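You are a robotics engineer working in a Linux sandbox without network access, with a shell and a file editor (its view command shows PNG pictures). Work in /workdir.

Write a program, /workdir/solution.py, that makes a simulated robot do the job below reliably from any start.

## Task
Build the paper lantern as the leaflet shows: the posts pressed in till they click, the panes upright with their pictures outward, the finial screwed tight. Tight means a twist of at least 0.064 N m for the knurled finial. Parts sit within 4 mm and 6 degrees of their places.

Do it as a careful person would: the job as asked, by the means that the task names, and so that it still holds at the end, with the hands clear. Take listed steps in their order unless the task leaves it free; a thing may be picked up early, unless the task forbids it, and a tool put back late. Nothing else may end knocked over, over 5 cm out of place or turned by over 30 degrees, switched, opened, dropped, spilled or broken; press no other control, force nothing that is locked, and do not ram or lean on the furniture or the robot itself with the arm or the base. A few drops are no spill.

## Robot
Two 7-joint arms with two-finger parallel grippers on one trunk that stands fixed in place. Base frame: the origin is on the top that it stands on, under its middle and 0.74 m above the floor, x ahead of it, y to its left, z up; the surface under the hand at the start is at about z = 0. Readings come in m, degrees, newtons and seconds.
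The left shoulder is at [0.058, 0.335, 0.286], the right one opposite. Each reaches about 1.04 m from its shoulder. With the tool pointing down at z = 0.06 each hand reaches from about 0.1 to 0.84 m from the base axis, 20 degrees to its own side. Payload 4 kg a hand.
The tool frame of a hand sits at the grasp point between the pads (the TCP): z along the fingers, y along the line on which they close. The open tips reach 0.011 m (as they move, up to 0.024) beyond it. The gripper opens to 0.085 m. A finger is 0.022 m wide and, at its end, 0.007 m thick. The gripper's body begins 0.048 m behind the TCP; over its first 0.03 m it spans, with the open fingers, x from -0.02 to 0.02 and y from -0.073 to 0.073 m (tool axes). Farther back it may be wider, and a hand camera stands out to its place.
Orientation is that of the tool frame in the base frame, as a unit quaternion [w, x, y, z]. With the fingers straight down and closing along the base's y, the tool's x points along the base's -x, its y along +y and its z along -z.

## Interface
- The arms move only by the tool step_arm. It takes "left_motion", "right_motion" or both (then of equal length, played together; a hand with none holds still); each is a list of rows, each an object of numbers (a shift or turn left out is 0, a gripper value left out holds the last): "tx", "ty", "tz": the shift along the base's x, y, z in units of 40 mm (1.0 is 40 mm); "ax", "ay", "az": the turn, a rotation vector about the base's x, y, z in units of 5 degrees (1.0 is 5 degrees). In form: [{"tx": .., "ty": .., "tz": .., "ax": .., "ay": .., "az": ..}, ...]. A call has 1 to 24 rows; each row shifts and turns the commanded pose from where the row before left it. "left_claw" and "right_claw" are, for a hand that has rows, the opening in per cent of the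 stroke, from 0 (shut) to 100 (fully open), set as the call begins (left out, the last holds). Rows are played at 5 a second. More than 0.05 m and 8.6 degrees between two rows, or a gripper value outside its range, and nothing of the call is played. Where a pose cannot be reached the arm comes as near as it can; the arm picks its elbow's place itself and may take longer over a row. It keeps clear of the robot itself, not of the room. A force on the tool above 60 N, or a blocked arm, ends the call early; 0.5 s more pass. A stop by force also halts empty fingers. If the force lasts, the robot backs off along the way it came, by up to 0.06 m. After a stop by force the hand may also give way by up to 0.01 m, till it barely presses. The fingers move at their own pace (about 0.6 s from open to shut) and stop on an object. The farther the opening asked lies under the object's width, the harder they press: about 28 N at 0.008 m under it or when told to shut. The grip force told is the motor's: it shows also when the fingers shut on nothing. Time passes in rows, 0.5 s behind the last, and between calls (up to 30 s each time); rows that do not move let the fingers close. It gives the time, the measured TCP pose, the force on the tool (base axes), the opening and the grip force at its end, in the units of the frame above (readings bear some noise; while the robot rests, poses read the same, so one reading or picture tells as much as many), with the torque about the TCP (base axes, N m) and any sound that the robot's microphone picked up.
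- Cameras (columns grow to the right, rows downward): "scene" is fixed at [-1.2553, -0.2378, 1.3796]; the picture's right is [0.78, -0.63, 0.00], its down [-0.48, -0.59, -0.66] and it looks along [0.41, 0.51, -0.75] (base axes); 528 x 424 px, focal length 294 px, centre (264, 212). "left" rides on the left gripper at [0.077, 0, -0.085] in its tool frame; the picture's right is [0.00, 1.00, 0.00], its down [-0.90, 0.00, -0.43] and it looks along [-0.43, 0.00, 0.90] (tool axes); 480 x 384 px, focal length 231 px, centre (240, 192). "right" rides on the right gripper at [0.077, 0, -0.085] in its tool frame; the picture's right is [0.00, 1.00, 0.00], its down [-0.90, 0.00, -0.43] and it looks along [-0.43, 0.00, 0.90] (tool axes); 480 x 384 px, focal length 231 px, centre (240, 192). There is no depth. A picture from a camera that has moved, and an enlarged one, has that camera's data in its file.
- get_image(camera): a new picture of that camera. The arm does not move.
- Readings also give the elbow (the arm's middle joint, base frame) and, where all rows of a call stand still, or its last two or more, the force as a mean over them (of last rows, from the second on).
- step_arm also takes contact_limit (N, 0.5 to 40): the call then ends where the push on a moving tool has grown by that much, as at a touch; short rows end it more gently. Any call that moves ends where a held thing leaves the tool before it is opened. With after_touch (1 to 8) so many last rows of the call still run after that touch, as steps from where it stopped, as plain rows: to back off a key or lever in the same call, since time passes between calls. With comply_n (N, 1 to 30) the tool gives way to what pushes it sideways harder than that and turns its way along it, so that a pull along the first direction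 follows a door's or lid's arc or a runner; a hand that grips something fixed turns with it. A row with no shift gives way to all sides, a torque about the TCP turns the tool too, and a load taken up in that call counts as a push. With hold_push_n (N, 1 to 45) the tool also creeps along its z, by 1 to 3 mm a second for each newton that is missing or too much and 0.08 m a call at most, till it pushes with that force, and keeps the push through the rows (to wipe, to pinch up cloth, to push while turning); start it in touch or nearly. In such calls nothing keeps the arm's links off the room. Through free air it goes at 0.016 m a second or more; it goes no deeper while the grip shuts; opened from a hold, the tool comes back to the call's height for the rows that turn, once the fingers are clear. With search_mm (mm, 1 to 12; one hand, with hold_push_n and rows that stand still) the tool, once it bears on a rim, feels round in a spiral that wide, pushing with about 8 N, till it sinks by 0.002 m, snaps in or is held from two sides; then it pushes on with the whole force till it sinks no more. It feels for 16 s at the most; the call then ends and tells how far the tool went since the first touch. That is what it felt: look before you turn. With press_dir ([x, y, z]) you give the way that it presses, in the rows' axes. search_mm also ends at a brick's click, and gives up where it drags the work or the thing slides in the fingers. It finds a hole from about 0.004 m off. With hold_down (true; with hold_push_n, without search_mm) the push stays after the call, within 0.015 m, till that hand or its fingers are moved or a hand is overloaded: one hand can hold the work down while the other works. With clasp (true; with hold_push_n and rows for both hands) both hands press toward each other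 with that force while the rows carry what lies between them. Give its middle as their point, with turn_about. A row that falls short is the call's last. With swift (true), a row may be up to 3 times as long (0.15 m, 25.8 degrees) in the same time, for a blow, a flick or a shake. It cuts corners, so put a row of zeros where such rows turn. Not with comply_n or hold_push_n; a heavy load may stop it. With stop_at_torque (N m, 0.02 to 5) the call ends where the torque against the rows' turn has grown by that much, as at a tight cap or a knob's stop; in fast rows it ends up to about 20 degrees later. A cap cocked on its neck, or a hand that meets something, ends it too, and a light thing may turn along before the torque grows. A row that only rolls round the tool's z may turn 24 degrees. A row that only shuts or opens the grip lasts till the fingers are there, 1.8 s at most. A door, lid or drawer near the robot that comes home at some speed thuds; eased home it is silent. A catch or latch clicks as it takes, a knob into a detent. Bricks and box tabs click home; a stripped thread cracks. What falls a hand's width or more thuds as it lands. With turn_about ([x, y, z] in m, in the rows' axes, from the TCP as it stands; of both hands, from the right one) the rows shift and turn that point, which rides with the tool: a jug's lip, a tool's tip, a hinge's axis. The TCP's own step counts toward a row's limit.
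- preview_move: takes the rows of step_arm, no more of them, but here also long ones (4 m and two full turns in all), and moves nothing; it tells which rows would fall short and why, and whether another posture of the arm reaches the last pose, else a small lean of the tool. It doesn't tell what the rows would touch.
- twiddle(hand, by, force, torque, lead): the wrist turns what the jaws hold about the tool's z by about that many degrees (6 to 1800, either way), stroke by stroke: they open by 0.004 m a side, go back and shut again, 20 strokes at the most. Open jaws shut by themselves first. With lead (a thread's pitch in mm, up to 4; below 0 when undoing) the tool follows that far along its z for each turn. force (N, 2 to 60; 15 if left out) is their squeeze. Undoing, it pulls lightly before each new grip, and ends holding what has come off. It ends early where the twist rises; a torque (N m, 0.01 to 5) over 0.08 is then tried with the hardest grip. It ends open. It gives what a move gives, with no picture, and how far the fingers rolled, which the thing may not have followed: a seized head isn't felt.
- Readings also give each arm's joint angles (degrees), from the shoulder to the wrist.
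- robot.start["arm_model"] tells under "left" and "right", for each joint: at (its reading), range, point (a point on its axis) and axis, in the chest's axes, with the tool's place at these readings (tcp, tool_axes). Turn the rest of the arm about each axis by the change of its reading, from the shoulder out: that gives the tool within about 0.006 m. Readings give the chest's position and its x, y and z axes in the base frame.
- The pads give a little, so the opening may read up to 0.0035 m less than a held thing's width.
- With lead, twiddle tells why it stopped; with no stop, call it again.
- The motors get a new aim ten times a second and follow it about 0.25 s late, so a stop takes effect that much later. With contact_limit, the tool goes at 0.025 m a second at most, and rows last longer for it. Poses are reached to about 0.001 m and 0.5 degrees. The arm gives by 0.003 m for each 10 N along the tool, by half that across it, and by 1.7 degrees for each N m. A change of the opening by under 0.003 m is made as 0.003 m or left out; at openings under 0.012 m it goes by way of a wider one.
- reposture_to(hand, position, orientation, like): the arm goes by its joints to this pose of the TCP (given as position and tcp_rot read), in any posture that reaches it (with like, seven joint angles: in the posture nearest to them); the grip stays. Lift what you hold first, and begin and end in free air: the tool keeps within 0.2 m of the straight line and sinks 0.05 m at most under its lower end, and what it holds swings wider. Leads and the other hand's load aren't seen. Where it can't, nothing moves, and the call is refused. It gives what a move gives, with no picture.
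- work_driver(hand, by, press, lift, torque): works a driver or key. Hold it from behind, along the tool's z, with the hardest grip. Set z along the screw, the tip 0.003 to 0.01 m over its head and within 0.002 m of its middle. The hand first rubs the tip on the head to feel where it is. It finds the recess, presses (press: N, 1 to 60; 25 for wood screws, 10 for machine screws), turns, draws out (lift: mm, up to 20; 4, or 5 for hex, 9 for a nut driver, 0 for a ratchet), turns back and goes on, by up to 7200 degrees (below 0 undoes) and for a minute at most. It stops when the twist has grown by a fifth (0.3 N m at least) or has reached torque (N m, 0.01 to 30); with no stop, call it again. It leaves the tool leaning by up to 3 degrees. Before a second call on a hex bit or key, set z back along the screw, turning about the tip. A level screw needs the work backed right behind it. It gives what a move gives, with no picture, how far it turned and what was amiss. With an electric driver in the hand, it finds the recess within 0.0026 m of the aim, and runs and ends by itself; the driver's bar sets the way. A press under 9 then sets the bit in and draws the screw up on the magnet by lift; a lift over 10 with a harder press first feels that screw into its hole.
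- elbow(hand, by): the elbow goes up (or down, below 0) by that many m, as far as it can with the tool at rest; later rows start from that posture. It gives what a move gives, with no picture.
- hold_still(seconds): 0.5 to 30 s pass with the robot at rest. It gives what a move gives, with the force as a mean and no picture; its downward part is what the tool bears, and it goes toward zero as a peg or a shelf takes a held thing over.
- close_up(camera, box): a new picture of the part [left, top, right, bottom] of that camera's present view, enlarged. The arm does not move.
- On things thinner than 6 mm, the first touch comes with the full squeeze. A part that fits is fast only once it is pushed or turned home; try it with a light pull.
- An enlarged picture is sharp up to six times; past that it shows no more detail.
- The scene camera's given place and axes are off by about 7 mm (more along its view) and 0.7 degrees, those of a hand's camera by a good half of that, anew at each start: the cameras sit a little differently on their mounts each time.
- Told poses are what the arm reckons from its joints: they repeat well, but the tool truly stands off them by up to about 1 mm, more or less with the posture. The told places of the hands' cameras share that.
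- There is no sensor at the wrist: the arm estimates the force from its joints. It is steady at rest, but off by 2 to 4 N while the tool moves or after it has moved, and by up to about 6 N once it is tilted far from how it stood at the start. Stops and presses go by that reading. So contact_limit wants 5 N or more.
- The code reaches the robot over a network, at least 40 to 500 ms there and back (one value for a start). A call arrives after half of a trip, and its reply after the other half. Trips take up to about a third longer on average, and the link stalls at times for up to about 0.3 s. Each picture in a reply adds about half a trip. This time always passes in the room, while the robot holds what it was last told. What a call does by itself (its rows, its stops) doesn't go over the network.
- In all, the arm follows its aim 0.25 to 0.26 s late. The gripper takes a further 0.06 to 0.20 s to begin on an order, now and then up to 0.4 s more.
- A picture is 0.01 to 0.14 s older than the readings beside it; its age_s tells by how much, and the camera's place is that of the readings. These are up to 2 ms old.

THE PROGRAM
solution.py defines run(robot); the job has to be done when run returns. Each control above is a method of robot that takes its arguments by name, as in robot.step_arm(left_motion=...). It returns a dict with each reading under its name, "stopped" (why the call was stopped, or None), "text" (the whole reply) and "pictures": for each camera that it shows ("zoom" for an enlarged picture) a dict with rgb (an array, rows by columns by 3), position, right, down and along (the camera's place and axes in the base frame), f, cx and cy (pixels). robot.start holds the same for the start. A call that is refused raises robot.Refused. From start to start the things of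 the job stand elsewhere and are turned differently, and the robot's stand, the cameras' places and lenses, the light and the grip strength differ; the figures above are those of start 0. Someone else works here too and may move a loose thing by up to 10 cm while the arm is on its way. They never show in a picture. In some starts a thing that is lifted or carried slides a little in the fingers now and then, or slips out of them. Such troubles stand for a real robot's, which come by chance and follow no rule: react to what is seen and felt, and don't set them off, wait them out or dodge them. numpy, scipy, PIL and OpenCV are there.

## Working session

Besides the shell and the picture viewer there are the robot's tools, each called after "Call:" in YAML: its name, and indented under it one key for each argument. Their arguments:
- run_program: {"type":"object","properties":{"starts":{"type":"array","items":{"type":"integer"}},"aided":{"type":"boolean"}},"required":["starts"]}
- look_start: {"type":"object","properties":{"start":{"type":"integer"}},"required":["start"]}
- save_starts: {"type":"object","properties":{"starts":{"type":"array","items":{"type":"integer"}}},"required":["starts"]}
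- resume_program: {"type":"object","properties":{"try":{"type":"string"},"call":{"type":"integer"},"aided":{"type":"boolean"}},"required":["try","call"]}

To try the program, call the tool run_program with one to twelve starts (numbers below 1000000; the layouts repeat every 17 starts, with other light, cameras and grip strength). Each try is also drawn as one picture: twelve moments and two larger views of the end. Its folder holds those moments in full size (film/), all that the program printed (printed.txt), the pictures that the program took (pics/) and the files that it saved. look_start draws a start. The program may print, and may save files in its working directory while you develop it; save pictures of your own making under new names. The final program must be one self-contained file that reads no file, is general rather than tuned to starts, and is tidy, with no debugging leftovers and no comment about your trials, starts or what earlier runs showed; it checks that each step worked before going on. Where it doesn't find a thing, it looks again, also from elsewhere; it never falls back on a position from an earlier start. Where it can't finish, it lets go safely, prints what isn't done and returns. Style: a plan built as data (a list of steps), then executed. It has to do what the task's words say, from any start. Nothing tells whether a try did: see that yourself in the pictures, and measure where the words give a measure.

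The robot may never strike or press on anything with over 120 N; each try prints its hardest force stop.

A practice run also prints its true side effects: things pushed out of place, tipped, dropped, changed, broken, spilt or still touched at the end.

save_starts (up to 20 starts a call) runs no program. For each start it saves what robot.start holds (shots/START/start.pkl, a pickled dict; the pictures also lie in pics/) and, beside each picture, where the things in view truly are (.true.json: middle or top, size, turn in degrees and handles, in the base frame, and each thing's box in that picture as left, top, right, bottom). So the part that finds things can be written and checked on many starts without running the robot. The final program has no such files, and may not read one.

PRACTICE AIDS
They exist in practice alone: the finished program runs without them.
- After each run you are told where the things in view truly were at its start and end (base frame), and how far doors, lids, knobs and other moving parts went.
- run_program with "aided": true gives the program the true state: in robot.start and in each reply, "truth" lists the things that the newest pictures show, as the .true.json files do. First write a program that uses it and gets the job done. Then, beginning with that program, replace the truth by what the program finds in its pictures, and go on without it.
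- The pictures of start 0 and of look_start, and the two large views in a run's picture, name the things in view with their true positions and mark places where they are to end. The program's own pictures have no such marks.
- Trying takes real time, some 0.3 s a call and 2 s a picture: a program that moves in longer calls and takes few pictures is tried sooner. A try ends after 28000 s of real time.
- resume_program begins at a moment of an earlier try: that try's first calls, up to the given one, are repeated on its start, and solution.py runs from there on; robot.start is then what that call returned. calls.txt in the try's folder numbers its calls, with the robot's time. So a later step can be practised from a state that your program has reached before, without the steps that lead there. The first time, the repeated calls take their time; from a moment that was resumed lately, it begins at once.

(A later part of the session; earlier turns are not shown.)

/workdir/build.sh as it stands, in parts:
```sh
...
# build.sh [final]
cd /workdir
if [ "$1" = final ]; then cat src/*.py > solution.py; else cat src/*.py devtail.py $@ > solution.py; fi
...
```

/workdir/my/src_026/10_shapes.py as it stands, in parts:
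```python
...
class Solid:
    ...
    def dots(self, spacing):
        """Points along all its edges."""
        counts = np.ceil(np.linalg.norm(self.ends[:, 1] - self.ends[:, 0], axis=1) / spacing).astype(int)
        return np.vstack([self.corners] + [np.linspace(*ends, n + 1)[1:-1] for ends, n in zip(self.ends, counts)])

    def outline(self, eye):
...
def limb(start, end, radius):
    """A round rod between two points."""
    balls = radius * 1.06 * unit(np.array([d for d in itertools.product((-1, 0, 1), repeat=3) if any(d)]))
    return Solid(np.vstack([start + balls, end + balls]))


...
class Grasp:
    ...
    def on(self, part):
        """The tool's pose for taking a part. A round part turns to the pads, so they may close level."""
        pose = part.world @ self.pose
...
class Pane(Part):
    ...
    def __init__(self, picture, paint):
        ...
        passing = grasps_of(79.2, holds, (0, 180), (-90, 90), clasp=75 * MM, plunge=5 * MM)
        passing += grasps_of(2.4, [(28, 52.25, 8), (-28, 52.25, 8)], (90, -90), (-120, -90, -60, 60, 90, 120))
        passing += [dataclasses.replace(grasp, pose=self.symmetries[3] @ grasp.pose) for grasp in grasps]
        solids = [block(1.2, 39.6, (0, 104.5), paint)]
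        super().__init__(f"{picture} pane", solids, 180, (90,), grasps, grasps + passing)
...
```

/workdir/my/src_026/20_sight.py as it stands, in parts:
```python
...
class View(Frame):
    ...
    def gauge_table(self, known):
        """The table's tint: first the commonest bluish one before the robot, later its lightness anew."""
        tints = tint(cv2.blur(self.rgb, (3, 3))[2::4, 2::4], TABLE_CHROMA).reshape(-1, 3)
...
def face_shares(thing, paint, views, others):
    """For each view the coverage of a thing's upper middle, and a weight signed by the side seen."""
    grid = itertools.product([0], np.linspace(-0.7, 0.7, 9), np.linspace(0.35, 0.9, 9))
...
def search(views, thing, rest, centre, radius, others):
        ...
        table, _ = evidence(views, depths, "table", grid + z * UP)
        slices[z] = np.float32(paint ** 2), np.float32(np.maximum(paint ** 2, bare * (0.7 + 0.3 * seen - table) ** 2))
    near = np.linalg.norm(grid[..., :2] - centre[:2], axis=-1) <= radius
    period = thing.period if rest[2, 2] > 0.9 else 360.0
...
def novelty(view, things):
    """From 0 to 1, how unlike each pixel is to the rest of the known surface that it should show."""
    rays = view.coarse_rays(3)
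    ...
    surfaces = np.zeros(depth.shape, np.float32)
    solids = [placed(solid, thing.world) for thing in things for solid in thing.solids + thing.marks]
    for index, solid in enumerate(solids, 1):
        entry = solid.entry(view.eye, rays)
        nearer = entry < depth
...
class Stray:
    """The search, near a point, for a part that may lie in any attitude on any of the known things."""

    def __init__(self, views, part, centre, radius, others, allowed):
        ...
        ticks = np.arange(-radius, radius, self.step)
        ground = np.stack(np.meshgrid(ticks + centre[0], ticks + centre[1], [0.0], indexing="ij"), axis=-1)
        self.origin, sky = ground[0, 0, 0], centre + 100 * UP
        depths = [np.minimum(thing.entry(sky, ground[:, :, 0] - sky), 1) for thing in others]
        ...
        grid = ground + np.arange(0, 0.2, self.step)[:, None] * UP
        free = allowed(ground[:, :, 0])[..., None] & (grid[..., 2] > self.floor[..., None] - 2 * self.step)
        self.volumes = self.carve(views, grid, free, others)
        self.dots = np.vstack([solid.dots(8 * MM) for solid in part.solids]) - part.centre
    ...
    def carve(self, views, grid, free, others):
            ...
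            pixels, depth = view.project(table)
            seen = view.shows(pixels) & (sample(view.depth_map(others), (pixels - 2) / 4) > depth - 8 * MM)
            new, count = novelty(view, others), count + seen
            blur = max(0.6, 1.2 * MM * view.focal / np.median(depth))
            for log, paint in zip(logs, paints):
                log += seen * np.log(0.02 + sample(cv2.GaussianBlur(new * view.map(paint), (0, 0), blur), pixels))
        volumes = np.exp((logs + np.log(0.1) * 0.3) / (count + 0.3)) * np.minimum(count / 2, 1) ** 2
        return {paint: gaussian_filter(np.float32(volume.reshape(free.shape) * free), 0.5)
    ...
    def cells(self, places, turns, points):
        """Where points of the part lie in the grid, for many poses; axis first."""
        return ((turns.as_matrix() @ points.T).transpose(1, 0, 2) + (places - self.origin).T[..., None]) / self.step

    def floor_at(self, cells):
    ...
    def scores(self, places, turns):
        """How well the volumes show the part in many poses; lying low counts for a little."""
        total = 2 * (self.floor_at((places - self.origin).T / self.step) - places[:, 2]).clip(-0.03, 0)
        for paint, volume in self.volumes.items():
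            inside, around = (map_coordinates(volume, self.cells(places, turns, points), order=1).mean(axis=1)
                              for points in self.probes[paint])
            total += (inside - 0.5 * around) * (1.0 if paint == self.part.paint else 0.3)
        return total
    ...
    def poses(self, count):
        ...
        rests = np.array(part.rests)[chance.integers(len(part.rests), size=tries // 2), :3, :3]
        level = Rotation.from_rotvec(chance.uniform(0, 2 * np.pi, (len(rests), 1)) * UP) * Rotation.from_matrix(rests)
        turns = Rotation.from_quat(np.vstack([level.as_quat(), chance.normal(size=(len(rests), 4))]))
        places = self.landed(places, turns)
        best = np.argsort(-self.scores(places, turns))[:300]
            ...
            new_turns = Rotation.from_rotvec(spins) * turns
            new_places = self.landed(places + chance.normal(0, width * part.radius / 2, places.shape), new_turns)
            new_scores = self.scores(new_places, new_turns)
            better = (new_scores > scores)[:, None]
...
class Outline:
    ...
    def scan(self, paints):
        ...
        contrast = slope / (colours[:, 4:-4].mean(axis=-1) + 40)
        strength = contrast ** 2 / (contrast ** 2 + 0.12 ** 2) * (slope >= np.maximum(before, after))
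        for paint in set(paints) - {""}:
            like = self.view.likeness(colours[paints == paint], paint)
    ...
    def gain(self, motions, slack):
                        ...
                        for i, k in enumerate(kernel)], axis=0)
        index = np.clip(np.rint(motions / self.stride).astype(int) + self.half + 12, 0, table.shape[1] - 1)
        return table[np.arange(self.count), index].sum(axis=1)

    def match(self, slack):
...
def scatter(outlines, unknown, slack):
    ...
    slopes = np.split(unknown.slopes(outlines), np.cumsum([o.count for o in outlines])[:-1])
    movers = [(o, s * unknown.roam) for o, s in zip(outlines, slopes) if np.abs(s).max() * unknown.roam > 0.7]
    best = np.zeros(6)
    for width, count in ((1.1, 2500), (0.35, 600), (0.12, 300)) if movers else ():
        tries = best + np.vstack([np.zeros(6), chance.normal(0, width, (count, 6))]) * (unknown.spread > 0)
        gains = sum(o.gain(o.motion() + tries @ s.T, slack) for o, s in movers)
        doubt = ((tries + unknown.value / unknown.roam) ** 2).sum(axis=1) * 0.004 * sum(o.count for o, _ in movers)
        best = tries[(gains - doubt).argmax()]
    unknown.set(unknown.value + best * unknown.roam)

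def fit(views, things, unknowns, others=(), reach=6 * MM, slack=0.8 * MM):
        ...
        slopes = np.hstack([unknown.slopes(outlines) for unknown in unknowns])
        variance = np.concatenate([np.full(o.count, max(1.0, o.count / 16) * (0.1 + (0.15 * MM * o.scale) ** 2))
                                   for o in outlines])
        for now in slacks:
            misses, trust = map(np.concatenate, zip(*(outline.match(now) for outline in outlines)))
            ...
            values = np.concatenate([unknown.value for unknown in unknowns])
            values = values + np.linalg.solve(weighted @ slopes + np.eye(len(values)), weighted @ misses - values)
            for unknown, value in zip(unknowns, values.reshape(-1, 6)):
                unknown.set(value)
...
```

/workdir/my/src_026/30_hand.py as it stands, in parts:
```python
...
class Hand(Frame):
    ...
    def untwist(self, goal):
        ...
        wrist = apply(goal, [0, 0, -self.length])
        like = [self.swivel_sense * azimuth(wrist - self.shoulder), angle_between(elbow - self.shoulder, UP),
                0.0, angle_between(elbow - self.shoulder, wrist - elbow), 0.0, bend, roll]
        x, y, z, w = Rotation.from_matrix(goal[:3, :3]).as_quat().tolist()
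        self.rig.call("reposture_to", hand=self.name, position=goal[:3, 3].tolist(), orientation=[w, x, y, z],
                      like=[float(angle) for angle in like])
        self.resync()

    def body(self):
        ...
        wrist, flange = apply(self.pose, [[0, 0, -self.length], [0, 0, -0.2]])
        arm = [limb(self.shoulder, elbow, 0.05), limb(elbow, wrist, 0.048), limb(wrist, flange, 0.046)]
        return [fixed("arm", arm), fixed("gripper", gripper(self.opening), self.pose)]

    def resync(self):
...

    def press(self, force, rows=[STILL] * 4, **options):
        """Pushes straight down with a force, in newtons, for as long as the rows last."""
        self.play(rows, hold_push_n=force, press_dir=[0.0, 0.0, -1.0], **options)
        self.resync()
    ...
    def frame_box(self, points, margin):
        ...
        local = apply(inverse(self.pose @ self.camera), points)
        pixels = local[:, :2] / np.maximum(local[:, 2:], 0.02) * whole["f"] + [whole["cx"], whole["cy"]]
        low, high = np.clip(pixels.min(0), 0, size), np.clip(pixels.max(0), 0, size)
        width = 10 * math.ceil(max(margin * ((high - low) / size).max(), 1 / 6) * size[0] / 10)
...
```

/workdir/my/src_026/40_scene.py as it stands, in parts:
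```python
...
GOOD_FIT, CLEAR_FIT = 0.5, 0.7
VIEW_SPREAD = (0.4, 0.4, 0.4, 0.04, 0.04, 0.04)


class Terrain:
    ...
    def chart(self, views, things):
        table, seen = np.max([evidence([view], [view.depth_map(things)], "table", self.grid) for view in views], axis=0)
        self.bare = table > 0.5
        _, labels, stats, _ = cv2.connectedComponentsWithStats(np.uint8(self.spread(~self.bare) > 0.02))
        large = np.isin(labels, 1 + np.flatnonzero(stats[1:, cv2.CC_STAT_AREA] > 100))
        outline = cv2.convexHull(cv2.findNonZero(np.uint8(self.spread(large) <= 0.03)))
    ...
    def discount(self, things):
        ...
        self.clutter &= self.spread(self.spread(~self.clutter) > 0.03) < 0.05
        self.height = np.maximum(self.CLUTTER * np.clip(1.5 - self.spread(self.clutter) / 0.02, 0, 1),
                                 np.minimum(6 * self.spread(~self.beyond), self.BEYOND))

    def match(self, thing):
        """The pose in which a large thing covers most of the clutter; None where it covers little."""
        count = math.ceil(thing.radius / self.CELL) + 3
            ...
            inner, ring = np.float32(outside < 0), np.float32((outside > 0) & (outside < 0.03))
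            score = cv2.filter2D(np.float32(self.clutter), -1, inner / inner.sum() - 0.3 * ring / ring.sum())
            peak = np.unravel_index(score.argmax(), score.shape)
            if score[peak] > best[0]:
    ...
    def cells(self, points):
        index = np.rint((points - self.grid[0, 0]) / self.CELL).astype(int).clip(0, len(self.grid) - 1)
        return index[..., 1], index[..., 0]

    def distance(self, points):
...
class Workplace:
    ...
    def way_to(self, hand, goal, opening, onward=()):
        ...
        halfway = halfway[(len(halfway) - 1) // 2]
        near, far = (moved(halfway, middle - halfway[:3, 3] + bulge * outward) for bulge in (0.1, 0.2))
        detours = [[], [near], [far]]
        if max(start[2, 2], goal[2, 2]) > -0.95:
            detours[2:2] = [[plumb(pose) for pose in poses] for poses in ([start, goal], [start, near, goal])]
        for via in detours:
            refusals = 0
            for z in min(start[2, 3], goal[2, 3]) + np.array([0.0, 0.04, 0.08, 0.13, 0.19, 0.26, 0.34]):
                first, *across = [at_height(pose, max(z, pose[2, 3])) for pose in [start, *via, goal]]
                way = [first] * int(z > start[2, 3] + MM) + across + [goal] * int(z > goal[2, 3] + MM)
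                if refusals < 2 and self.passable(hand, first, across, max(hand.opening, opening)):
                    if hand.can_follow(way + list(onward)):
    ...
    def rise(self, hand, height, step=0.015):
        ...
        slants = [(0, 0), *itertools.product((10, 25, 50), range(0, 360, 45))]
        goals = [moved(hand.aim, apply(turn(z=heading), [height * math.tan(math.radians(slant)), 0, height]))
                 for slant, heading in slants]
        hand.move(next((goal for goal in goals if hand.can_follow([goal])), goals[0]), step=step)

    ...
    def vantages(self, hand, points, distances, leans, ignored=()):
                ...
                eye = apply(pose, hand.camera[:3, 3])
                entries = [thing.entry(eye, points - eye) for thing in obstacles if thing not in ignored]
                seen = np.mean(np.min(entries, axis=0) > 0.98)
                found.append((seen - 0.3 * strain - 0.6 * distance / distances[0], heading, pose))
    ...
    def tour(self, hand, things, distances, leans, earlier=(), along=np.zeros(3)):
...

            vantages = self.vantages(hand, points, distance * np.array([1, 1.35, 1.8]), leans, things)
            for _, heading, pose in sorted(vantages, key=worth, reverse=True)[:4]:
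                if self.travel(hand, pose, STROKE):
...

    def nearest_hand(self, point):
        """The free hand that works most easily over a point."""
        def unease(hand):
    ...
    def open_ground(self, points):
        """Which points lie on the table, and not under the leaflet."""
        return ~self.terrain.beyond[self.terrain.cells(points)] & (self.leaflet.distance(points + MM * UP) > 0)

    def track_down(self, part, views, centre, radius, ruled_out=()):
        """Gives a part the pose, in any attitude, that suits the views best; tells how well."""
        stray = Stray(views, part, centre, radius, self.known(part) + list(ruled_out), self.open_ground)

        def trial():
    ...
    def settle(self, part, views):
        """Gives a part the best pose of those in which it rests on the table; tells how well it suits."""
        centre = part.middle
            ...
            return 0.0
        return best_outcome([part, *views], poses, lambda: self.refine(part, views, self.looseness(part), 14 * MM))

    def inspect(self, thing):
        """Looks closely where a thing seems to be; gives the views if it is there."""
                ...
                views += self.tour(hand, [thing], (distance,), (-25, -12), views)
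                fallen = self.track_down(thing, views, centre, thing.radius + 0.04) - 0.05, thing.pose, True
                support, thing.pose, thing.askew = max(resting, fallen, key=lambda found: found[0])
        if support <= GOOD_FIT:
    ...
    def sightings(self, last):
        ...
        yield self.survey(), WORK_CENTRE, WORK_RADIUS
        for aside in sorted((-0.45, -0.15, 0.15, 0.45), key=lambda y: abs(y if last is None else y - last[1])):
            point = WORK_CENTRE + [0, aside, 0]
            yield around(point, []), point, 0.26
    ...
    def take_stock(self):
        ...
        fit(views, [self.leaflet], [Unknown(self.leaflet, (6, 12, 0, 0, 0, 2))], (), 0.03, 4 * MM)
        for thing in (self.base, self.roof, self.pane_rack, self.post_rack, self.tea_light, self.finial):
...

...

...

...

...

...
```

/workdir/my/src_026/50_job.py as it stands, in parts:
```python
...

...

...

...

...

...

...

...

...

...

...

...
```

```bash
cd /workdir && cat > my/e_tidy1.py <<'E'
import sys; sys.path.insert(0,'/workdir')
from ed import *
# ---- shapes
sub(S,'''        counts = np.ceil(np.linalg.norm(self.ends[:, 1] - self.ends[:, 0], axis=1) / spacing).astype(int)
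        return np.vstack([self.corners] + [np.linspace(*ends, n + 1)[1:-1] for ends, n in zip(self.ends, counts)])
''','''        lengths = np.linalg.norm(self.ends[:, 1] - self.ends[:, 0], axis=1)
        between = [np.linspace(*ends, math.ceil(length / spacing) + 1)[1:-1]
                   for ends, length in zip(self.ends, lengths)]
        return np.vstack([self.corners] + between)
''')
sub(S,'''    balls = radius * 1.06 * unit(np.array([d for d in itertools.product((-1, 0, 1), repeat=3) if any(d)]))
    return Solid(np.vstack([start + balls, end + balls]))
''','''    directions = [d for d in itertools.product((-1, 0, 1), repeat=3) if any(d)]
    ball = radius * 1.06 * unit(np.array(directions))
    return Solid(np.vstack([start + ball, end + ball]))
''')
sub(S,'''"""The tool's pose for taking a part. A round part turns to the pads, so they may close level."""''',
      '''"""The tool's pose for taking a part. A round one turns to the pads, so they close level."""''')
sub(S,'''        passing += grasps_of(2.4, [(28, 52.25, 8), (-28, 52.25, 8)], (90, -90), (-120, -90, -60, 60, 90, 120))
        passing += [dataclasses.replace(grasp, pose=self.symmetries[3] @ grasp.pose) for grasp in grasps]
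''','''        holds = [(28, 52.25, 8), (-28, 52.25, 8)]
        passing += grasps_of(2.4, holds, (90, -90), (-120, -90, -60, 60, 90, 120))
        upside_down = self.symmetries[3]
        passing += [dataclasses.replace(grasp, pose=upside_down @ grasp.pose) for grasp in grasps]
''')
# ---- hand
sub(A,'''        like = [self.swivel_sense * azimuth(wrist - self.shoulder), angle_between(elbow - self.shoulder, UP),
                0.0, angle_between(elbow - self.shoulder, wrist - elbow), 0.0, bend, roll]
        x, y, z, w = Rotation.from_matrix(goal[:3, :3]).as_quat().tolist()
        self.rig.call("reposture_to", hand=self.name, position=goal[:3, 3].tolist(), orientation=[w, x, y, z],
                      like=[float(angle) for angle in like])
''','''        upper_arm = elbow - self.shoulder
        like = [self.swivel_sense * azimuth(wrist - self.shoulder), angle_between(upper_arm, UP),
                0.0, angle_between(upper_arm, wrist - elbow), 0.0, bend, roll]
        x, y, z, w = Rotation.from_matrix(goal[:3, :3]).as_quat().tolist()
        self.rig.call("reposture_to", hand=self.name, position=goal[:3, 3].tolist(),
                      orientation=[w, x, y, z], like=[float(angle) for angle in like])
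''')
sub(A,'''        arm = [limb(self.shoulder, elbow, 0.05), limb(elbow, wrist, 0.048), limb(wrist, flange, 0.046)]
''','''        arm = [limb(self.shoulder, elbow, 0.05), limb(elbow, wrist, 0.048),
               limb(wrist, flange, 0.046)]
''')
sub(A,'''        pixels = local[:, :2] / np.maximum(local[:, 2:], 0.02) * whole["f"] + [whole["cx"], whole["cy"]]
''','''        flat = local[:, :2] / np.maximum(local[:, 2:], 0.02)
        pixels = flat * whole["f"] + [whole["cx"], whole["cy"]]
''')
sub(A,'''    def press(self, force, rows=[STILL] * 4, **options):
        """Pushes straight down with a force, in newtons, for as long as the rows last."""
        self.play(rows, hold_push_n''','''    def press(self, force, rows=(STILL,) * 4, **options):
        """Pushes straight down with a force, in newtons, for as long as the rows last."""
        self.play(list(rows), hold_push_n''')
# ---- sight
sub(V,'''"""The table's tint: first the commonest bluish one before the robot, later its lightness anew."""''',
      '''"""The table's tint: at first the commonest bluish one nearby, later its lightness anew."""''')
sub(V,'''"""For each view the coverage of a thing's upper middle, and a weight signed by the side seen."""''',
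      '''"""For each view the coverage of a thing's upper middle, and a weight signed by the side."""''')
sub(V,'''        slices[z] = np.float32(paint ** 2), np.float32(np.maximum(paint ** 2, bare * (0.7 + 0.3 * seen - table) ** 2))
''','''        not_table = bare * (0.7 + 0.3 * seen - table) ** 2
        slices[z] = np.float32(paint ** 2), np.float32(np.maximum(paint ** 2, not_table))
''')
sub(V,'''"""From 0 to 1, how unlike each pixel is to the rest of the known surface that it should show."""''',
      '''"""From 0 to 1, how unlike each pixel is to the rest of the surface that it should show."""''')
sub(V,'''    solids = [placed(solid, thing.world) for thing in things for solid in thing.solids + thing.marks]
''','''    solids = [placed(solid, thing.world)
              for thing in things for solid in thing.solids + thing.marks]
''')
sub(V,'''"""The search, near a point, for a part that may lie in any attitude on any of the known things."""''',
      '''"""The search, near a point, for a part that may lie in any attitude on any known thing."""''')
sub(V,'''        ground = np.stack(np.meshgrid(ticks + centre[0], ticks + centre[1], [0.0], indexing="ij"), axis=-1)
''','''        axes = np.meshgrid(ticks + centre[0], ticks + centre[1], [0.0], indexing="ij")
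        ground = np.stack(axes, axis=-1)
''')
sub(V,'''        free = allowed(ground[:, :, 0])[..., None] & (grid[..., 2] > self.floor[..., None] - 2 * self.step)
''','''        free = grid[..., 2] > self.floor[..., None] - 2 * self.step
        free &= allowed(ground[:, :, 0])[..., None]
''')
sub(V,'''            seen = view.shows(pixels) & (sample(view.depth_map(others), (pixels - 2) / 4) > depth - 8 * MM)
''','''            seen = sample(view.depth_map(others), (pixels - 2) / 4) > depth - 8 * MM
            seen &= view.shows(pixels)
''')
sub(V,'''            for log, paint in zip(logs, paints):
                log += seen * np.log(0.02 + sample(cv2.GaussianBlur(new * view.map(paint), (0, 0), blur), pixels))
''','''            for index, paint in enumerate(paints):
                fresh = cv2.GaussianBlur(new * view.map(paint), (0, 0), blur)
                logs[index] += seen * np.log(0.02 + sample(fresh, pixels))
''')
sub(V,'''        return ((turns.as_matrix() @ points.T).transpose(1, 0, 2) + (places - self.origin).T[..., None]) / self.step
''','''        turned = (turns.as_matrix() @ points.T).transpose(1, 0, 2)
        return (turned + (places - self.origin).T[..., None]) / self.step
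''')
sub(V,'''        total = 2 * (self.floor_at((places - self.origin).T / self.step) - places[:, 2]).clip(-0.03, 0)
        for paint, volume in self.volumes.items():
            inside, around = (map_coordinates(volume, self.cells(places, turns, points), order=1).mean(axis=1)
                              for points in self.probes[paint])
''','''        heights = places[:, 2] - self.floor_at((places - self.origin).T / self.step)
        total = -2 * heights.clip(0, 0.03)
        for paint, volume in self.volumes.items():
            probes = [self.cells(places, turns, points) for points in self.probes[paint]]
            inside, around = (map_coordinates(volume, p, order=1).mean(axis=1) for p in probes)
''')
sub(V,'''        level = Rotation.from_rotvec(chance.uniform(0, 2 * np.pi, (len(rests), 1)) * UP) * Rotation.from_matrix(rests)
        turns = Rotation.from_quat(np.vstack([level.as_quat(), chance.normal(size=(len(rests), 4))]))
''','''        yaws = Rotation.from_rotvec(chance.uniform(0, 2 * np.pi, (len(rests), 1)) * UP)
        level = (yaws * Rotation.from_matrix(rests)).as_quat()
        turns = Rotation.from_quat(np.vstack([level, chance.normal(size=level.shape)]))
''')
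sub(V,'''            new_places = self.landed(places + chance.normal(0, width * part.radius / 2, places.shape), new_turns)
''','''            steps = chance.normal(0, width * part.radius / 2, places.shape)
            new_places = self.landed(places + steps, new_turns)
''')
sub(V,'''        strength = contrast ** 2 / (contrast ** 2 + 0.12 ** 2) * (slope >= np.maximum(before, after))
''','''        crest = slope >= np.maximum(before, after)
        strength = contrast ** 2 / (contrast ** 2 + 0.12 ** 2) * crest
''')
sub(V,'''        index = np.clip(np.rint(motions / self.stride).astype(int) + self.half + 12, 0, table.shape[1] - 1)
        return table[np.arange(self.count), index].sum(axis=1)
''','''        index = np.rint(motions / self.stride).astype(int) + self.half + 12
        return table[np.arange(self.count), index.clip(0, table.shape[1] - 1)].sum(axis=1)
''')
sub(V,'''    movers = [(o, s * unknown.roam) for o, s in zip(outlines, slopes) if np.abs(s).max() * unknown.roam > 0.7]
    best = np.zeros(6)
    for width, count in ((1.1, 2500), (0.35, 600), (0.12, 300)) if movers else ():
        tries = best + np.vstack([np.zeros(6), chance.normal(0, width, (count, 6))]) * (unknown.spread > 0)
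        gains = sum(o.gain(o.motion() + tries @ s.T, slack) for o, s in movers)
        doubt = ((tries + unknown.value / unknown.roam) ** 2).sum(axis=1) * 0.004 * sum(o.count for o, _ in movers)
        best = tries[(gains - doubt).argmax()]
''','''    movers = [(outline, slope * unknown.roam) for outline, slope in zip(outlines, slopes)
              if np.abs(slope).max() * unknown.roam > 0.7]
    if not movers:
        return
    best, weight = np.zeros(6), 0.004 * sum(outline.count for outline, _ in movers)
    for width, count in ((1.1, 2500), (0.35, 600), (0.12, 300)):
        steps = np.vstack([np.zeros(6), chance.normal(0, width, (count, 6))])
        tries = best + steps * (unknown.spread > 0)
        gains = sum(o.gain(o.motion() + tries @ slope.T, slack) for o, slope in movers)
        doubt = weight * ((tries + unknown.value / unknown.roam) ** 2).sum(axis=1)
        best = tries[(gains - doubt).argmax()]
''')
sub(V,'''        variance = np.concatenate([np.full(o.count, max(1.0, o.count / 16) * (0.1 + (0.15 * MM * o.scale) ** 2))
                                   for o in outlines])
''','''        noise = [max(1.0, o.count / 16) * (0.1 + (0.15 * MM * o.scale) ** 2) for o in outlines]
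        variance = np.repeat(noise, [o.count for o in outlines])
''')
sub(V,'''            values = values + np.linalg.solve(weighted @ slopes + np.eye(len(values)), weighted @ misses - values)
''','''            stiffness = weighted @ slopes + np.eye(len(values))
            values = values + np.linalg.solve(stiffness, weighted @ misses - values)
''')
# ---- scene
sub(W,'''        table, seen = np.max([evidence([view], [view.depth_map(things)], "table", self.grid) for view in views], axis=0)
        self.bare = table > 0.5
        _, labels, stats, _ = cv2.connectedComponentsWithStats(np.uint8(self.spread(~self.bare) > 0.02))
''','''        """Reads the bare table, its edge and the clutter on it from wide views."""
        sights = [evidence([view], [view.depth_map(things)], "table", self.grid) for view in views]
        table, seen = np.max(sights, axis=0)
        self.bare = table > 0.5
        roomy = np.uint8(self.spread(~self.bare) > 0.02)
        _, labels, stats, _ = cv2.connectedComponentsWithStats(roomy)
''')
sub(W,'''        self.height = np.maximum(self.CLUTTER * np.clip(1.5 - self.spread(self.clutter) / 0.02, 0, 1),
                                 np.minimum(6 * self.spread(~self.beyond), self.BEYOND))
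''','''        heaps = self.CLUTTER * np.clip(1.5 - self.spread(self.clutter) / 0.02, 0, 1)
        walls = np.minimum(6 * self.spread(~self.beyond), self.BEYOND)
        self.height = np.maximum(heaps, walls)
''')
sub(W,'''"""The pose in which a large thing covers most of the clutter; None where it covers little."""''',
      '''"""The pose in which a large thing covers most clutter; None where it covers little."""''')
sub(W,'''            score = cv2.filter2D(np.float32(self.clutter), -1, inner / inner.sum() - 0.3 * ring / ring.sum())
''','''            kernel = inner / inner.sum() - 0.3 * ring / ring.sum()
            score = cv2.filter2D(np.float32(self.clutter), -1, kernel)
''')
sub(W,'''        index = np.rint((points - self.grid[0, 0]) / self.CELL).astype(int).clip(0, len(self.grid) - 1)
''','''        index = np.rint((points - self.grid[0, 0]) / self.CELL).astype(int)
        index = index.clip(0, len(self.grid) - 1)
''')
sub(W,'''        near, far = (moved(halfway, middle - halfway[:3, 3] + bulge * outward) for bulge in (0.1, 0.2))
        detours = [[], [near], [far]]
        if max(start[2, 2], goal[2, 2]) > -0.95:
            detours[2:2] = [[plumb(pose) for pose in poses] for poses in ([start, goal], [start, near, goal])]
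        for via in detours:
            refusals = 0
            for z in min(start[2, 3], goal[2, 3]) + np.array([0.0, 0.04, 0.08, 0.13, 0.19, 0.26, 0.34]):
                first, *across = [at_height(pose, max(z, pose[2, 3])) for pose in [start, *via, goal]]
                way = [first] * int(z > start[2, 3] + MM) + across + [goal] * int(z > goal[2, 3] + MM)
''','''        halfway = moved(halfway, middle - halfway[:3, 3])
        near, far = moved(halfway, 0.1 * outward), moved(halfway, 0.2 * outward)
        detours = [[], [near], [far]]
        if max(start[2, 2], goal[2, 2]) > -0.95:
            detours[2:2] = [plumb(start), plumb(goal)], [plumb(start), plumb(near), plumb(goal)]
        for via in detours:
            refusals = 0
            for z in min(start[2, 3], goal[2, 3]) + LIFTS:
                first, *across = [at_height(p, max(z, p[2, 3])) for p in [start, *via, goal]]
                up = [first] if z > start[2, 3] + MM else []
                down = [goal] if z > goal[2, 3] + MM else []
                way = up + across + down
''')
sub(W,'''VIEW_SPREAD = (0.4, 0.4, 0.4, 0.04, 0.04, 0.04)
''','''VIEW_SPREAD = (0.4, 0.4, 0.4, 0.04, 0.04, 0.04)
LIFTS = np.array([0.0, 0.04, 0.08, 0.13, 0.19, 0.26, 0.34])
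''')
sub(W,'''        goals = [moved(hand.aim, apply(turn(z=heading), [height * math.tan(math.radians(slant)), 0, height]))
                 for slant, heading in slants]
''','''        ways = [apply(turn(z=heading), [math.tan(math.radians(slant)), 0, 1])
                for slant, heading in slants]
        goals = [moved(hand.aim, height * way) for way in ways]
''')
sub(W,'''                entries = [thing.entry(eye, points - eye) for thing in obstacles if thing not in ignored]
''','''                entries = [t.entry(eye, points - eye) for t in obstacles if t not in ignored]
''')
sub(W,'''            vantages = self.vantages(hand, points, distance * np.array([1, 1.35, 1.8]), leans, things)
''','''            ranges = distance * np.array([1, 1.35, 1.8])
            vantages = self.vantages(hand, points, ranges, leans, things)
''')
sub(W,'''        return ~self.terrain.beyond[self.terrain.cells(points)] & (self.leaflet.distance(points + MM * UP) > 0)
''','''        on_table = ~self.terrain.beyond[self.terrain.cells(points)]
        return on_table & (self.leaflet.distance(points + MM * UP) > 0)
''')
sub(W,'''        stray = Stray(views, part, centre, radius, self.known(part) + list(ruled_out), self.open_ground)
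''','''        others = self.known(part) + list(ruled_out)
        stray = Stray(views, part, centre, radius, others, self.open_ground)
''')
sub(W,'''"""Gives a part the best pose of those in which it rests on the table; tells how well it suits."""''',
      '''"""Gives a part the pose, at rest on the table, that suits best; tells how well."""''')
sub(W,'''        return best_outcome([part, *views], poses, lambda: self.refine(part, views, self.looseness(part), 14 * MM))
''','''        return best_outcome([part, *views], poses,
                            lambda: self.refine(part, views, self.looseness(part), 14 * MM))
''')
sub(W,'''                fallen = self.track_down(thing, views, centre, thing.radius + 0.04) - 0.05, thing.pose, True
''','''                support = self.track_down(thing, views, centre, thing.radius + 0.04)
                fallen = support - 0.05, thing.pose, True
''')
sub(W,'''        for aside in sorted((-0.45, -0.15, 0.15, 0.45), key=lambda y: abs(y if last is None else y - last[1])):
''','''        likeliest = 0.0 if last is None else last[1]
        for aside in sorted((-0.45, -0.15, 0.15, 0.45), key=lambda y: abs(y - likeliest)):
''')
sub(W,'''        for thing in (self.base, self.roof, self.pane_rack, self.post_rack, self.tea_light, self.finial):
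            rests = thing.rests[:2 if thing is self.finial else 1]
            self.spot(thing, views, WORK_CENTRE, WORK_RADIUS, rests)
            for parts, rack, slots in self.racks():
                for part, slot in zip(parts, slots) if thing is rack and rack.pose is not None else ():
                    part.pose, part.carrier = slot, rack
        self.terrain.chart''','''
        def sighted(thing, attitudes=1):
            return self.spot(thing, views, WORK_CENTRE, WORK_RADIUS, thing.rests[:attitudes])

        sighted(self.base)
        sighted(self.roof)
        for parts, rack, slots in reversed(self.racks()):
            if sighted(rack):
                for part, slot in zip(parts, slots):
                    part.pose, part.carrier = slot, rack
        sighted(self.tea_light)
        sighted(self.finial, attitudes=2)
        self.terrain.chart''')
sub(W,'''            spare = np.minimum(spare, thing.distance(points + 0.012 * UP) - 0.03 * (thing is self.base))
''','''            margin = 0.03 if thing is self.base else 0.0
            spare = np.minimum(spare, thing.distance(points + 0.012 * UP) - margin)
''')
sub(W,'''                     - np.minimum(spare, 0.09) / 0.03 + np.linalg.norm(points - self.base.middle, axis=1) / 0.4)
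''','''                     + np.linalg.norm(points - self.base.middle, axis=1) / 0.4
                     - np.minimum(spare, 0.09) / 0.03)
''')
sub(W,'''        return [(self.posts, self.post_rack, POST_SLOTS), (list(self.panes.values()), self.pane_rack, PANE_SLOTS)]
''','''        return [(self.posts, self.post_rack, POST_SLOTS),
                (list(self.panes.values()), self.pane_rack, PANE_SLOTS)]
''')
s=open(W).read()
a=s.index('        if len(found) >= 3:'); b=s.index('    def read_rack(')
s=s[:a]+'''        if len(found) < 3 or not self.reconcile(hand, *zip(*found)):
            hand.lens.pose = np.eye(4)
            self.locate(base)
            raise Trouble("the views of the base do not agree")

    def reconcile(self, hand, views, poses):
        """Fits the base and the camera's seat to all views at once; tells whether they agree."""
        base, lens = self.base, hand.lens
        terms = [np.hstack([np.eye(3, 2), -view.camera[:3, :3]]) for view in views]
        terms = np.vstack(terms + [0.1 * np.eye(5)[2:]])
        places = np.concatenate([pose[:3, 3] for pose in poses] + [np.zeros(3)])
        solution = np.linalg.lstsq(terms, places, rcond=None)[0]
        base.pose = shift(*solution[:2]) @ turn(z=azimuth(poses[0][:3, 0]))
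        lens.pose = shift(*solution[2:])
        wobbles = [Unknown(view, VIEW_SPREAD, roam=4) for view in views]
        unknowns = [Unknown(base, (3, 3, 0, 0, 0, 1), roam=0),
                    Unknown(lens, (2, 2, 3, 0.5, 0.5, 0.5), roam=0), *wobbles]
        support = fit(views, [base], unknowns, self.known(base), 8 * MM, 1.2 * MM)[base]
        return support > 0.65 and all(gap(w.frame.pose, w.start)[0] < 2 * MM for w in wobbles)

'''+s[b:]
open(W,'w').write(s)
sub(W,'''            views += self.tour(self.nearest_hand(rack.middle), dummies, (0.36,), (-25, -10), along=rack.pose[:3, 0])
''','''            hand = self.nearest_hand(rack.middle)
            views += self.tour(hand, dummies, (0.36,), (-25, -10), along=rack.pose[:3, 0])
''')
sub(W,'''                part.pose, part.carrier = inverse(rack.pose) @ free.pop(int(np.argmax(shares))).pose, rack
''','''                slot = free.pop(int(np.argmax(shares)))
                part.pose, part.carrier = inverse(rack.pose) @ slot.pose, rack
''')
sub(W,'''        support = fit(views, standing, [Unknown(part, spread) for part in standing], self.known(), 8 * MM)
''','''        unknowns = [Unknown(part, spread) for part in standing]
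        support = fit(views, standing, unknowns, self.known(), 8 * MM)
''')
sub(W,'''        points = np.array(list(itertools.product([-1.2], range(-28, 29, 7), height + np.array([-3, 0, 3]))))
        facing = [view for view in views if unit(pane.middle - view.eye) @ pose[:3, 0] > 0.3]
        sights = [coverage(view, apply(pose, points * MM), paint, self.known(pane)) for view in facing]
''','''        grid = itertools.product([-1.2], range(-28, 29, 7), range(height - 3, height + 4, 3))
        points = apply(pose, np.array(list(grid)) * MM)
        facing = [view for view in views if unit(pane.middle - view.eye) @ pose[:3, 0] > 0.3]
        sights = [coverage(view, points, paint, self.known(pane)) for view in facing]
''')
sub(W,'''"""Turns a pane's pose so that its picture, and the snow under that, are where they are seen."""''',
      '''"""Turns a pane's pose so that its picture and the snow under it are where they show."""''')
sub(W,'''            return self.strip(pane, pose, 7, "paper", views) - self.strip(pane, pose, 7, pane.paint, views)
''','''            white, coloured = (self.strip(pane, pose, 7, p, views) for p in ("paper", pane.paint))
            return white - coloured
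''')
sub(W,'''        scores = [snows[index] + plain_back * symmetry[0, 0] + 0.25 * (index == 0) + 0.1 * symmetry[2, 2]
                  for index, symmetry in enumerate(pane.symmetries)]
''','''        scores = snows + [plain_back * flip[0, 0] + 0.1 * flip[2, 2] for flip in pane.symmetries]
        scores[0] += 0.25
''')
sub(W,'''        return any(self.strip(pane, pose, 96, pane.paint, views) - self.strip(pane, pose, 111, pane.paint, views) > 0.3
                   for pose in (pane.world, pane.world @ turn(z=180)))
''','''        def ends(pose):
            under, over = (self.strip(pane, pose, z, pane.paint, views) for z in (96, 111))
            return under - over > 0.3

        return ends(pane.world) or ends(pane.world @ turn(z=180))
''')
E
python3 my/e_tidy1.py && awk 'length>100 {print FILENAME":"FNR": "length}' src/[0-4]*.py
```

```text
(no output)
```

```bash
cd /workdir && cat > my/e_tidy2.py <<'E'
import sys; sys.path.insert(0,'/workdir')
from ed import *
sub(J,'''        if tilt > 92 or (strain := max(hand.strain(pose), hand.strain(raised(pose, 0.1)))) > 0.92:
            return math.inf
        reach, _, roll, _ = hand.posture(pose)
        return strain + ((reach - 0.43) / 0.3) ** 2 + (roll / 400) ** 2 + tilt / 90 + (tilt / 60) ** 2
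''','''        if tilt > 92 or (strain := max(hand.strain(pose), hand.strain(raised(pose, 0.1)))) > 0.92:
            return math.inf
        reach, _, roll, _ = hand.posture(pose)
        slant = tilt / 90 + (tilt / 60) ** 2
        return strain + slant + ((reach - 0.43) / 0.3) ** 2 + (roll / 400) ** 2
''')
sub(J,'''                offer(price + self.putting_price(hand, part, grasp, place), hand, grasp, place, True)
''','''                price += self.putting_price(hand, part, grasp, place)
                offer(price, hand, grasp, place, True)
''')
sub(J,'''        """Slowly lifts the held part clear of all things; one that leans in a slot is set straight."""
''','''        """Slowly lifts the held part clear of all things; one that leans is set straight."""
''')
sub(J,'''        lift = 0.03
        while lift < 0.13 and room(apply(raised(pose, lift), dots), self.known(hand)).min() < 5 * MM:
''','''        lift, others = 0.03, self.known(hand)
        while lift < 0.13 and room(apply(raised(pose, lift), dots), others).min() < 5 * MM:
''')
sub(J,'''            return min(self.unease(hand, spot @ tool)
                       + self.crowding([raised(spot @ tool, 5 * MM)], [STROKE], self.bystanders(hand, part))
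                       for hand in self.rig.hands for tool in tools)
''','''            return min(self.awkwardness(hand, part, spot @ tool, STROKE)
                       for hand in self.rig.hands for tool in tools)
''')
sub(J,'''    def standing_places(self, part):
''','''    def awkwardness(self, hand, part, tool, opening):
        """The price of a tool pose at a part on the table, for the arm and for want of room."""
        others = self.bystanders(hand, part)
        return self.unease(hand, tool) + self.crowding([raised(tool, 4 * MM)], [opening], others)

    def standing_places(self, part):
''')
sub(J,'''        places = [spot @ part.resting(tilt) for spot in self.standing_places(part) for tilt in (0, 90, -90)]

        def price(place):
            tool = place @ inverse(part.pose)
            return (self.unease(hand, tool)
                    + self.crowding([raised(tool, 3 * MM)], [hand.opening], self.bystanders(hand, part)))
''','''        rests = [part.resting(tilt) for tilt in (0, 90, -90)]
        places = [spot @ rest for spot in self.standing_places(part) for rest in rests]

        def price(place):
            return self.awkwardness(hand, part, place @ inverse(part.pose), hand.opening)
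''')
s=open(J).read()
a=s.index('    def slides(self, part):'); b=s.index('    def drag_clear(')
s=s[:a]+'''    def slides(self, part):
        """Level shifts that meet no obstacle and give a lying part more room, the best first."""
        things = self.known(part) + self.rig.stand
        others = things + [self.terrain]
        dots = apply(raised(part.world, 2 * MM), part.solids[0].dots(0.01))
        least = min(room(dots, others).min(), 0.0) - 2.5 * MM

        def price(offset):
            flat = (dots + offset) * [1, 1, 0]
            low = min(thing.distance(flat + 0.01 * UP).min() for thing in things)
            high = room(np.array([(part.middle + offset) * [1, 1, 0] + 0.1 * UP]), others)[0]
            cramp = max(0.03 - low, 0) / 0.015 + max(0.1 - high, 0) / 0.02
            return cramp + np.linalg.norm(offset) / 0.1

        found, angles = [], range(0, 360, 15)
        if part.period == 1:
            # A round part would roll away unless it is slid along its axis.
            axis = azimuth(part.world[:3, 2])
            angles = [] if part.upright else [axis + aside for aside in (-10, 10, 170, 190)]
        for angle in angles:
            for length in np.arange(1, 16) * 0.01:
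                offset = apply(turn(z=angle), [length, 0, 0])
                if room(dots + offset, others).min() < least or (part.middle + offset)[0] < 0.12:
                    break
                if price(offset) < price(0 * offset) - 0.3:
                    found.append((price(offset), offset))
        return [offset for _, offset in sorted(found, key=lambda pair: pair[0])]

    def pressing_poses(self, part):
        """Hands and tool poses for pressing on a lying part with shut fingers, the best first."""
        sky, dots, found = part.middle + UP, gripper_dots(0)[0], []
        asides = np.array([(0, 0, 0), (0, 0, 1), (0, 0, -1), (0, 1, 0), (0, -1, 0)])
        asides = asides * 0.6 * (part.corners.max(0) - part.centre)
        rays = apply(part.world, part.centre + asides) - sky
        for aside, depth, ray in zip(asides, part.entry(sky, rays), rays):
            if depth == math.inf:
                continue
            for heading, lean, side in itertools.product(ROUND, (0, 20, 40), (-20, 0, 20)):
                attitude = pointing_down(heading, -lean) @ turn(x=side)
                tips = apply(attitude, dots)
                lowest = tips[tips[:, 2] < tips[:, 2].min() + MM].mean(axis=0)
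                tool = shift(*sky + depth * ray - lowest) @ attitude
                found += [(self.unease(hand, tool) + np.linalg.norm(aside) / 0.04, hand, tool)
                          for hand in self.rig.hands]
        for price, hand, tool in sorted(found, key=lambda entry: entry[0]):
            poses, others = [raised(tool, MM), raised(tool, 0.05)], self.bystanders(hand, part)
            if price < math.inf and self.crowding(poses, [0.0], others) < 1:
                yield hand, tool

    def drag_plans(self, part):
        """Hands, tool poses and shifts for sliding a lying part into the open."""
        starts = list(itertools.islice(self.pressing_poses(part), 40))
        drop = part.extent[:, 2].min() * UP
        for offset, (hand, tool) in itertools.product(self.slides(part)[:30], starts):
            way = [moved(tool, share * (offset - drop)) for share in (0.25, 0.5, 0.75, 1)]
            others = self.bystanders(hand, part)
            if (self.unease(hand, way[-1]) < math.inf
                    and all(clearance(pose, 0.0, others)[1] > 0 for pose in way)):
                yield hand, tool, offset

'''+s[b:]
open(J,'w').write(s)
sub(J,'''            if self.crowding([raised(tool, -0.02), back], [STROKE], others) < 1 and self.travel(hand, tool, None, [back]):
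''','''            roomy = self.crowding([raised(tool, -0.02), back], [STROKE], others) < 1
            if roomy and self.travel(hand, tool, onward=[back]):
''')
sub(J,'''            if best_outcome([part, *views], slid(part.pose),
                            lambda: self.refine(part, views, (3, 3, 3, 4, 4, 4), 12 * MM)) < GOOD_FIT:
''','''            trial = functools.partial(self.refine, part, views, (3, 3, 3, 4, 4, 4), 12 * MM)
            if best_outcome([part, *views], slid(part.pose), trial) < GOOD_FIT:
''')
sub(J,'''            part.grasp = min(part.passing, key=lambda grasp: np.dot(gap(grasp.pose, inverse(part.pose)), (1, MM)))
''','''            hold = inverse(part.pose)
            part.grasp = min(part.passing, key=lambda grasp: np.dot(gap(grasp.pose, hold), (1, MM)))
''')
sub(J,'''        self.base.pose = min((self.base.pose @ turn(z=angle) for angle in SQUARE), key=lambda pose: gap(before, pose)[1])
''','''        alike = [self.base.pose @ turn(z=angle) for angle in SQUARE]
        self.base.pose = min(alike, key=lambda pose: gap(before, pose)[1])
''')
sub(J,'''        rim = apply(self.base.world @ place, block(*(np.abs(part.corners[:, :2]).max(0) / MM + 22), 1).corners)
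''','''        halves = np.abs(part.corners[:, :2]).max(0) / MM + 22
        rim = apply(self.base.world @ place, block(*halves, 1).corners)
''')
sub(J,'''            return support[part] - 2 * slide, min(support[part], max(support[mark] for mark in marks))

        starts = [inverse(hand.pose) @ raised(hand.pose @ taken, slide * MM) for slide in (0, -8, 8, -16, -24)]
''','''            lantern = max(support[mark] for mark in marks)
            return support[part] - 2 * slide, min(support[part], lantern)

        starts = [inverse(hand.pose) @ raised(hand.pose @ taken, slide * MM)
                  for slide in (0, -8, 8, -16, -24)]
''')
sub(J,'''            points = self.surroundings(part, place)
            views = [hand.look(points)] + self.watch(hand, points, [hand.pose[:3, 1], -hand.pose[:3, 1]])
''','''            points, across = self.surroundings(part, place), hand.pose[:3, 1]
            views = [hand.look(points)] + self.watch(hand, points, [across, -across])
''')
sub(J,'''        return hand.feel(*(goal @ inverse(hand.held.pose) for goal in goals), step=step, force=force)
''','''        tools = [goal @ inverse(hand.held.pose) for goal in goals]
        return hand.feel(*tools, step=step, force=force)
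''')
sub(J,'''        hand, clicks = min(self.rig.hands, key=lambda hand: np.linalg.norm(hand.pose[:3, 3] - top)), self.rig.clicks
''','''        hand, clicks = self.hands_by_distance(top)[0], self.rig.clicks
''')
sub(J,'''        hands = sorted(self.rig.hands, key=lambda hand: np.linalg.norm(hand.pose[:3, 3] - part.middle))
''','''        hands = self.hands_by_distance(part.middle)
''')
sub(W,'''    def nearest_hand(self, point):
''','''    def hands_by_distance(self, point):
        return sorted(self.rig.hands, key=lambda hand: np.linalg.norm(hand.pose[:3, 3] - point))

    def nearest_hand(self, point):
''')
sub(J,'''            return seat @ shift(y=sideways * MM, z=height * MM) @ corner @ turn(x=-4) @ inverse(corner)
''','''            return seat @ shift(y=sideways * MM, z=height * MM) @ slant
''')
sub(J,'''        corner = shift(y=part.corners[:, 1].max())
''','''        corner = shift(y=part.corners[:, 1].max())
        slant = corner @ turn(x=-4) @ inverse(corner)
''')
sub(J,'''        stud = height(0, 7)
        if not any(height(x, y) < stud - 1.5 * MM for x, y in ((0, 0), (2, 0), (-2, 0), (0, 2), (0, -2))):
''','''        stud, spots = height(0, 7), ((0, 0), (2, 0), (-2, 0), (0, 2), (0, -2))
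        if not any(height(*spot) < stud - 1.5 * MM for spot in spots):
''')
sub(J,'''        hand.move(raised(hand.aim, max(part.extent[:, 2].max() + 0.03 - lowest, 0.05)), step=0.015)

    def close_views(self, part):
        along = part.world[:3, 0] * isinstance(part, Pane)
        return self.tour(self.nearest_hand(part.middle), [part], (0.3, 0.3), (-25, -10), along=along)
''','''        hand.move(raised(hand.aim, max(part.extent[:, 2].max() + 0.03 - lowest, 0.05)), step=0.015)

    def close_views(self, part):
        hand, along = self.nearest_hand(part.middle), part.world[:3, 0] * isinstance(part, Pane)
        return self.tour(hand, [part], (0.3, 0.3), (-25, -10), along=along)
''')
sub(J,'''        marks = [self.base] + [post for post in self.posts if post.carrier is self.base and post is not part]
''','''        marks = [mark for mark in self.framework() if mark is not part]
''')
sub(J,'''        return self.base, [self.base] + [post for post in self.posts if post.carrier is self.base]
''','''        return self.base, self.framework()
''')
sub(J,'''    def anchor(self):
''','''    def framework(self):
        """The base and the posts that stand in it."""
        return [self.base] + [post for post in self.posts if post.carrier is self.base]

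    def anchor(self):
''')
sub(J,'''        if not verdict:
            part.forget() if verdict is None else part.attach(None)
            raise Trouble(f"the {part.name} does not sit in its place")
''','''        if verdict is None:
            part.forget()
            raise Trouble(f"the {part.name} is not seen in its place")
        if not verdict:
            part.attach(None)
            raise Trouble(f"the {part.name} does not sit right")
''')
sub(J,'''        self.transfer(pane, free + [place @ turn(z=180) for place in free], PANE_ENTRY, self.seat_pane)
''','''        free += [place @ turn(z=180) for place in free]
        self.transfer(pane, free, PANE_ENTRY, self.seat_pane)
''')
sub(J,'''            self.install(part, place, entry, seat or functools.partial(self.seat_plainly, entry=entry))
''','''            seat = seat or functools.partial(self.seat_plainly, entry=entry)
            self.install(part, place, entry, seat)
''')
sub(J,'''            lowest = (hand.held.extent if hand.held else hand.pose[None, :3, 3] - 0.025 * UP)[:, 2].min()
''','''            lowest = hand.held.extent[:, 2].min() if hand.held else hand.pose[2, 3] - 0.025
''')
sub(J,'''        for hand, action in itertools.product(self.rig.hands, (self.put_away, self.put_straight_down)):
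''','''        means = self.put_away, self.put_straight_down
        for hand, action in itertools.product(self.rig.hands, means):
''')
E
python3 my/e_tidy2.py && awk 'length>100 {print FILENAME":"FNR": "$0}' src/*.py; ./build.sh my/x_drop.py my/d2.py
```

```text
2728 solution.py
```

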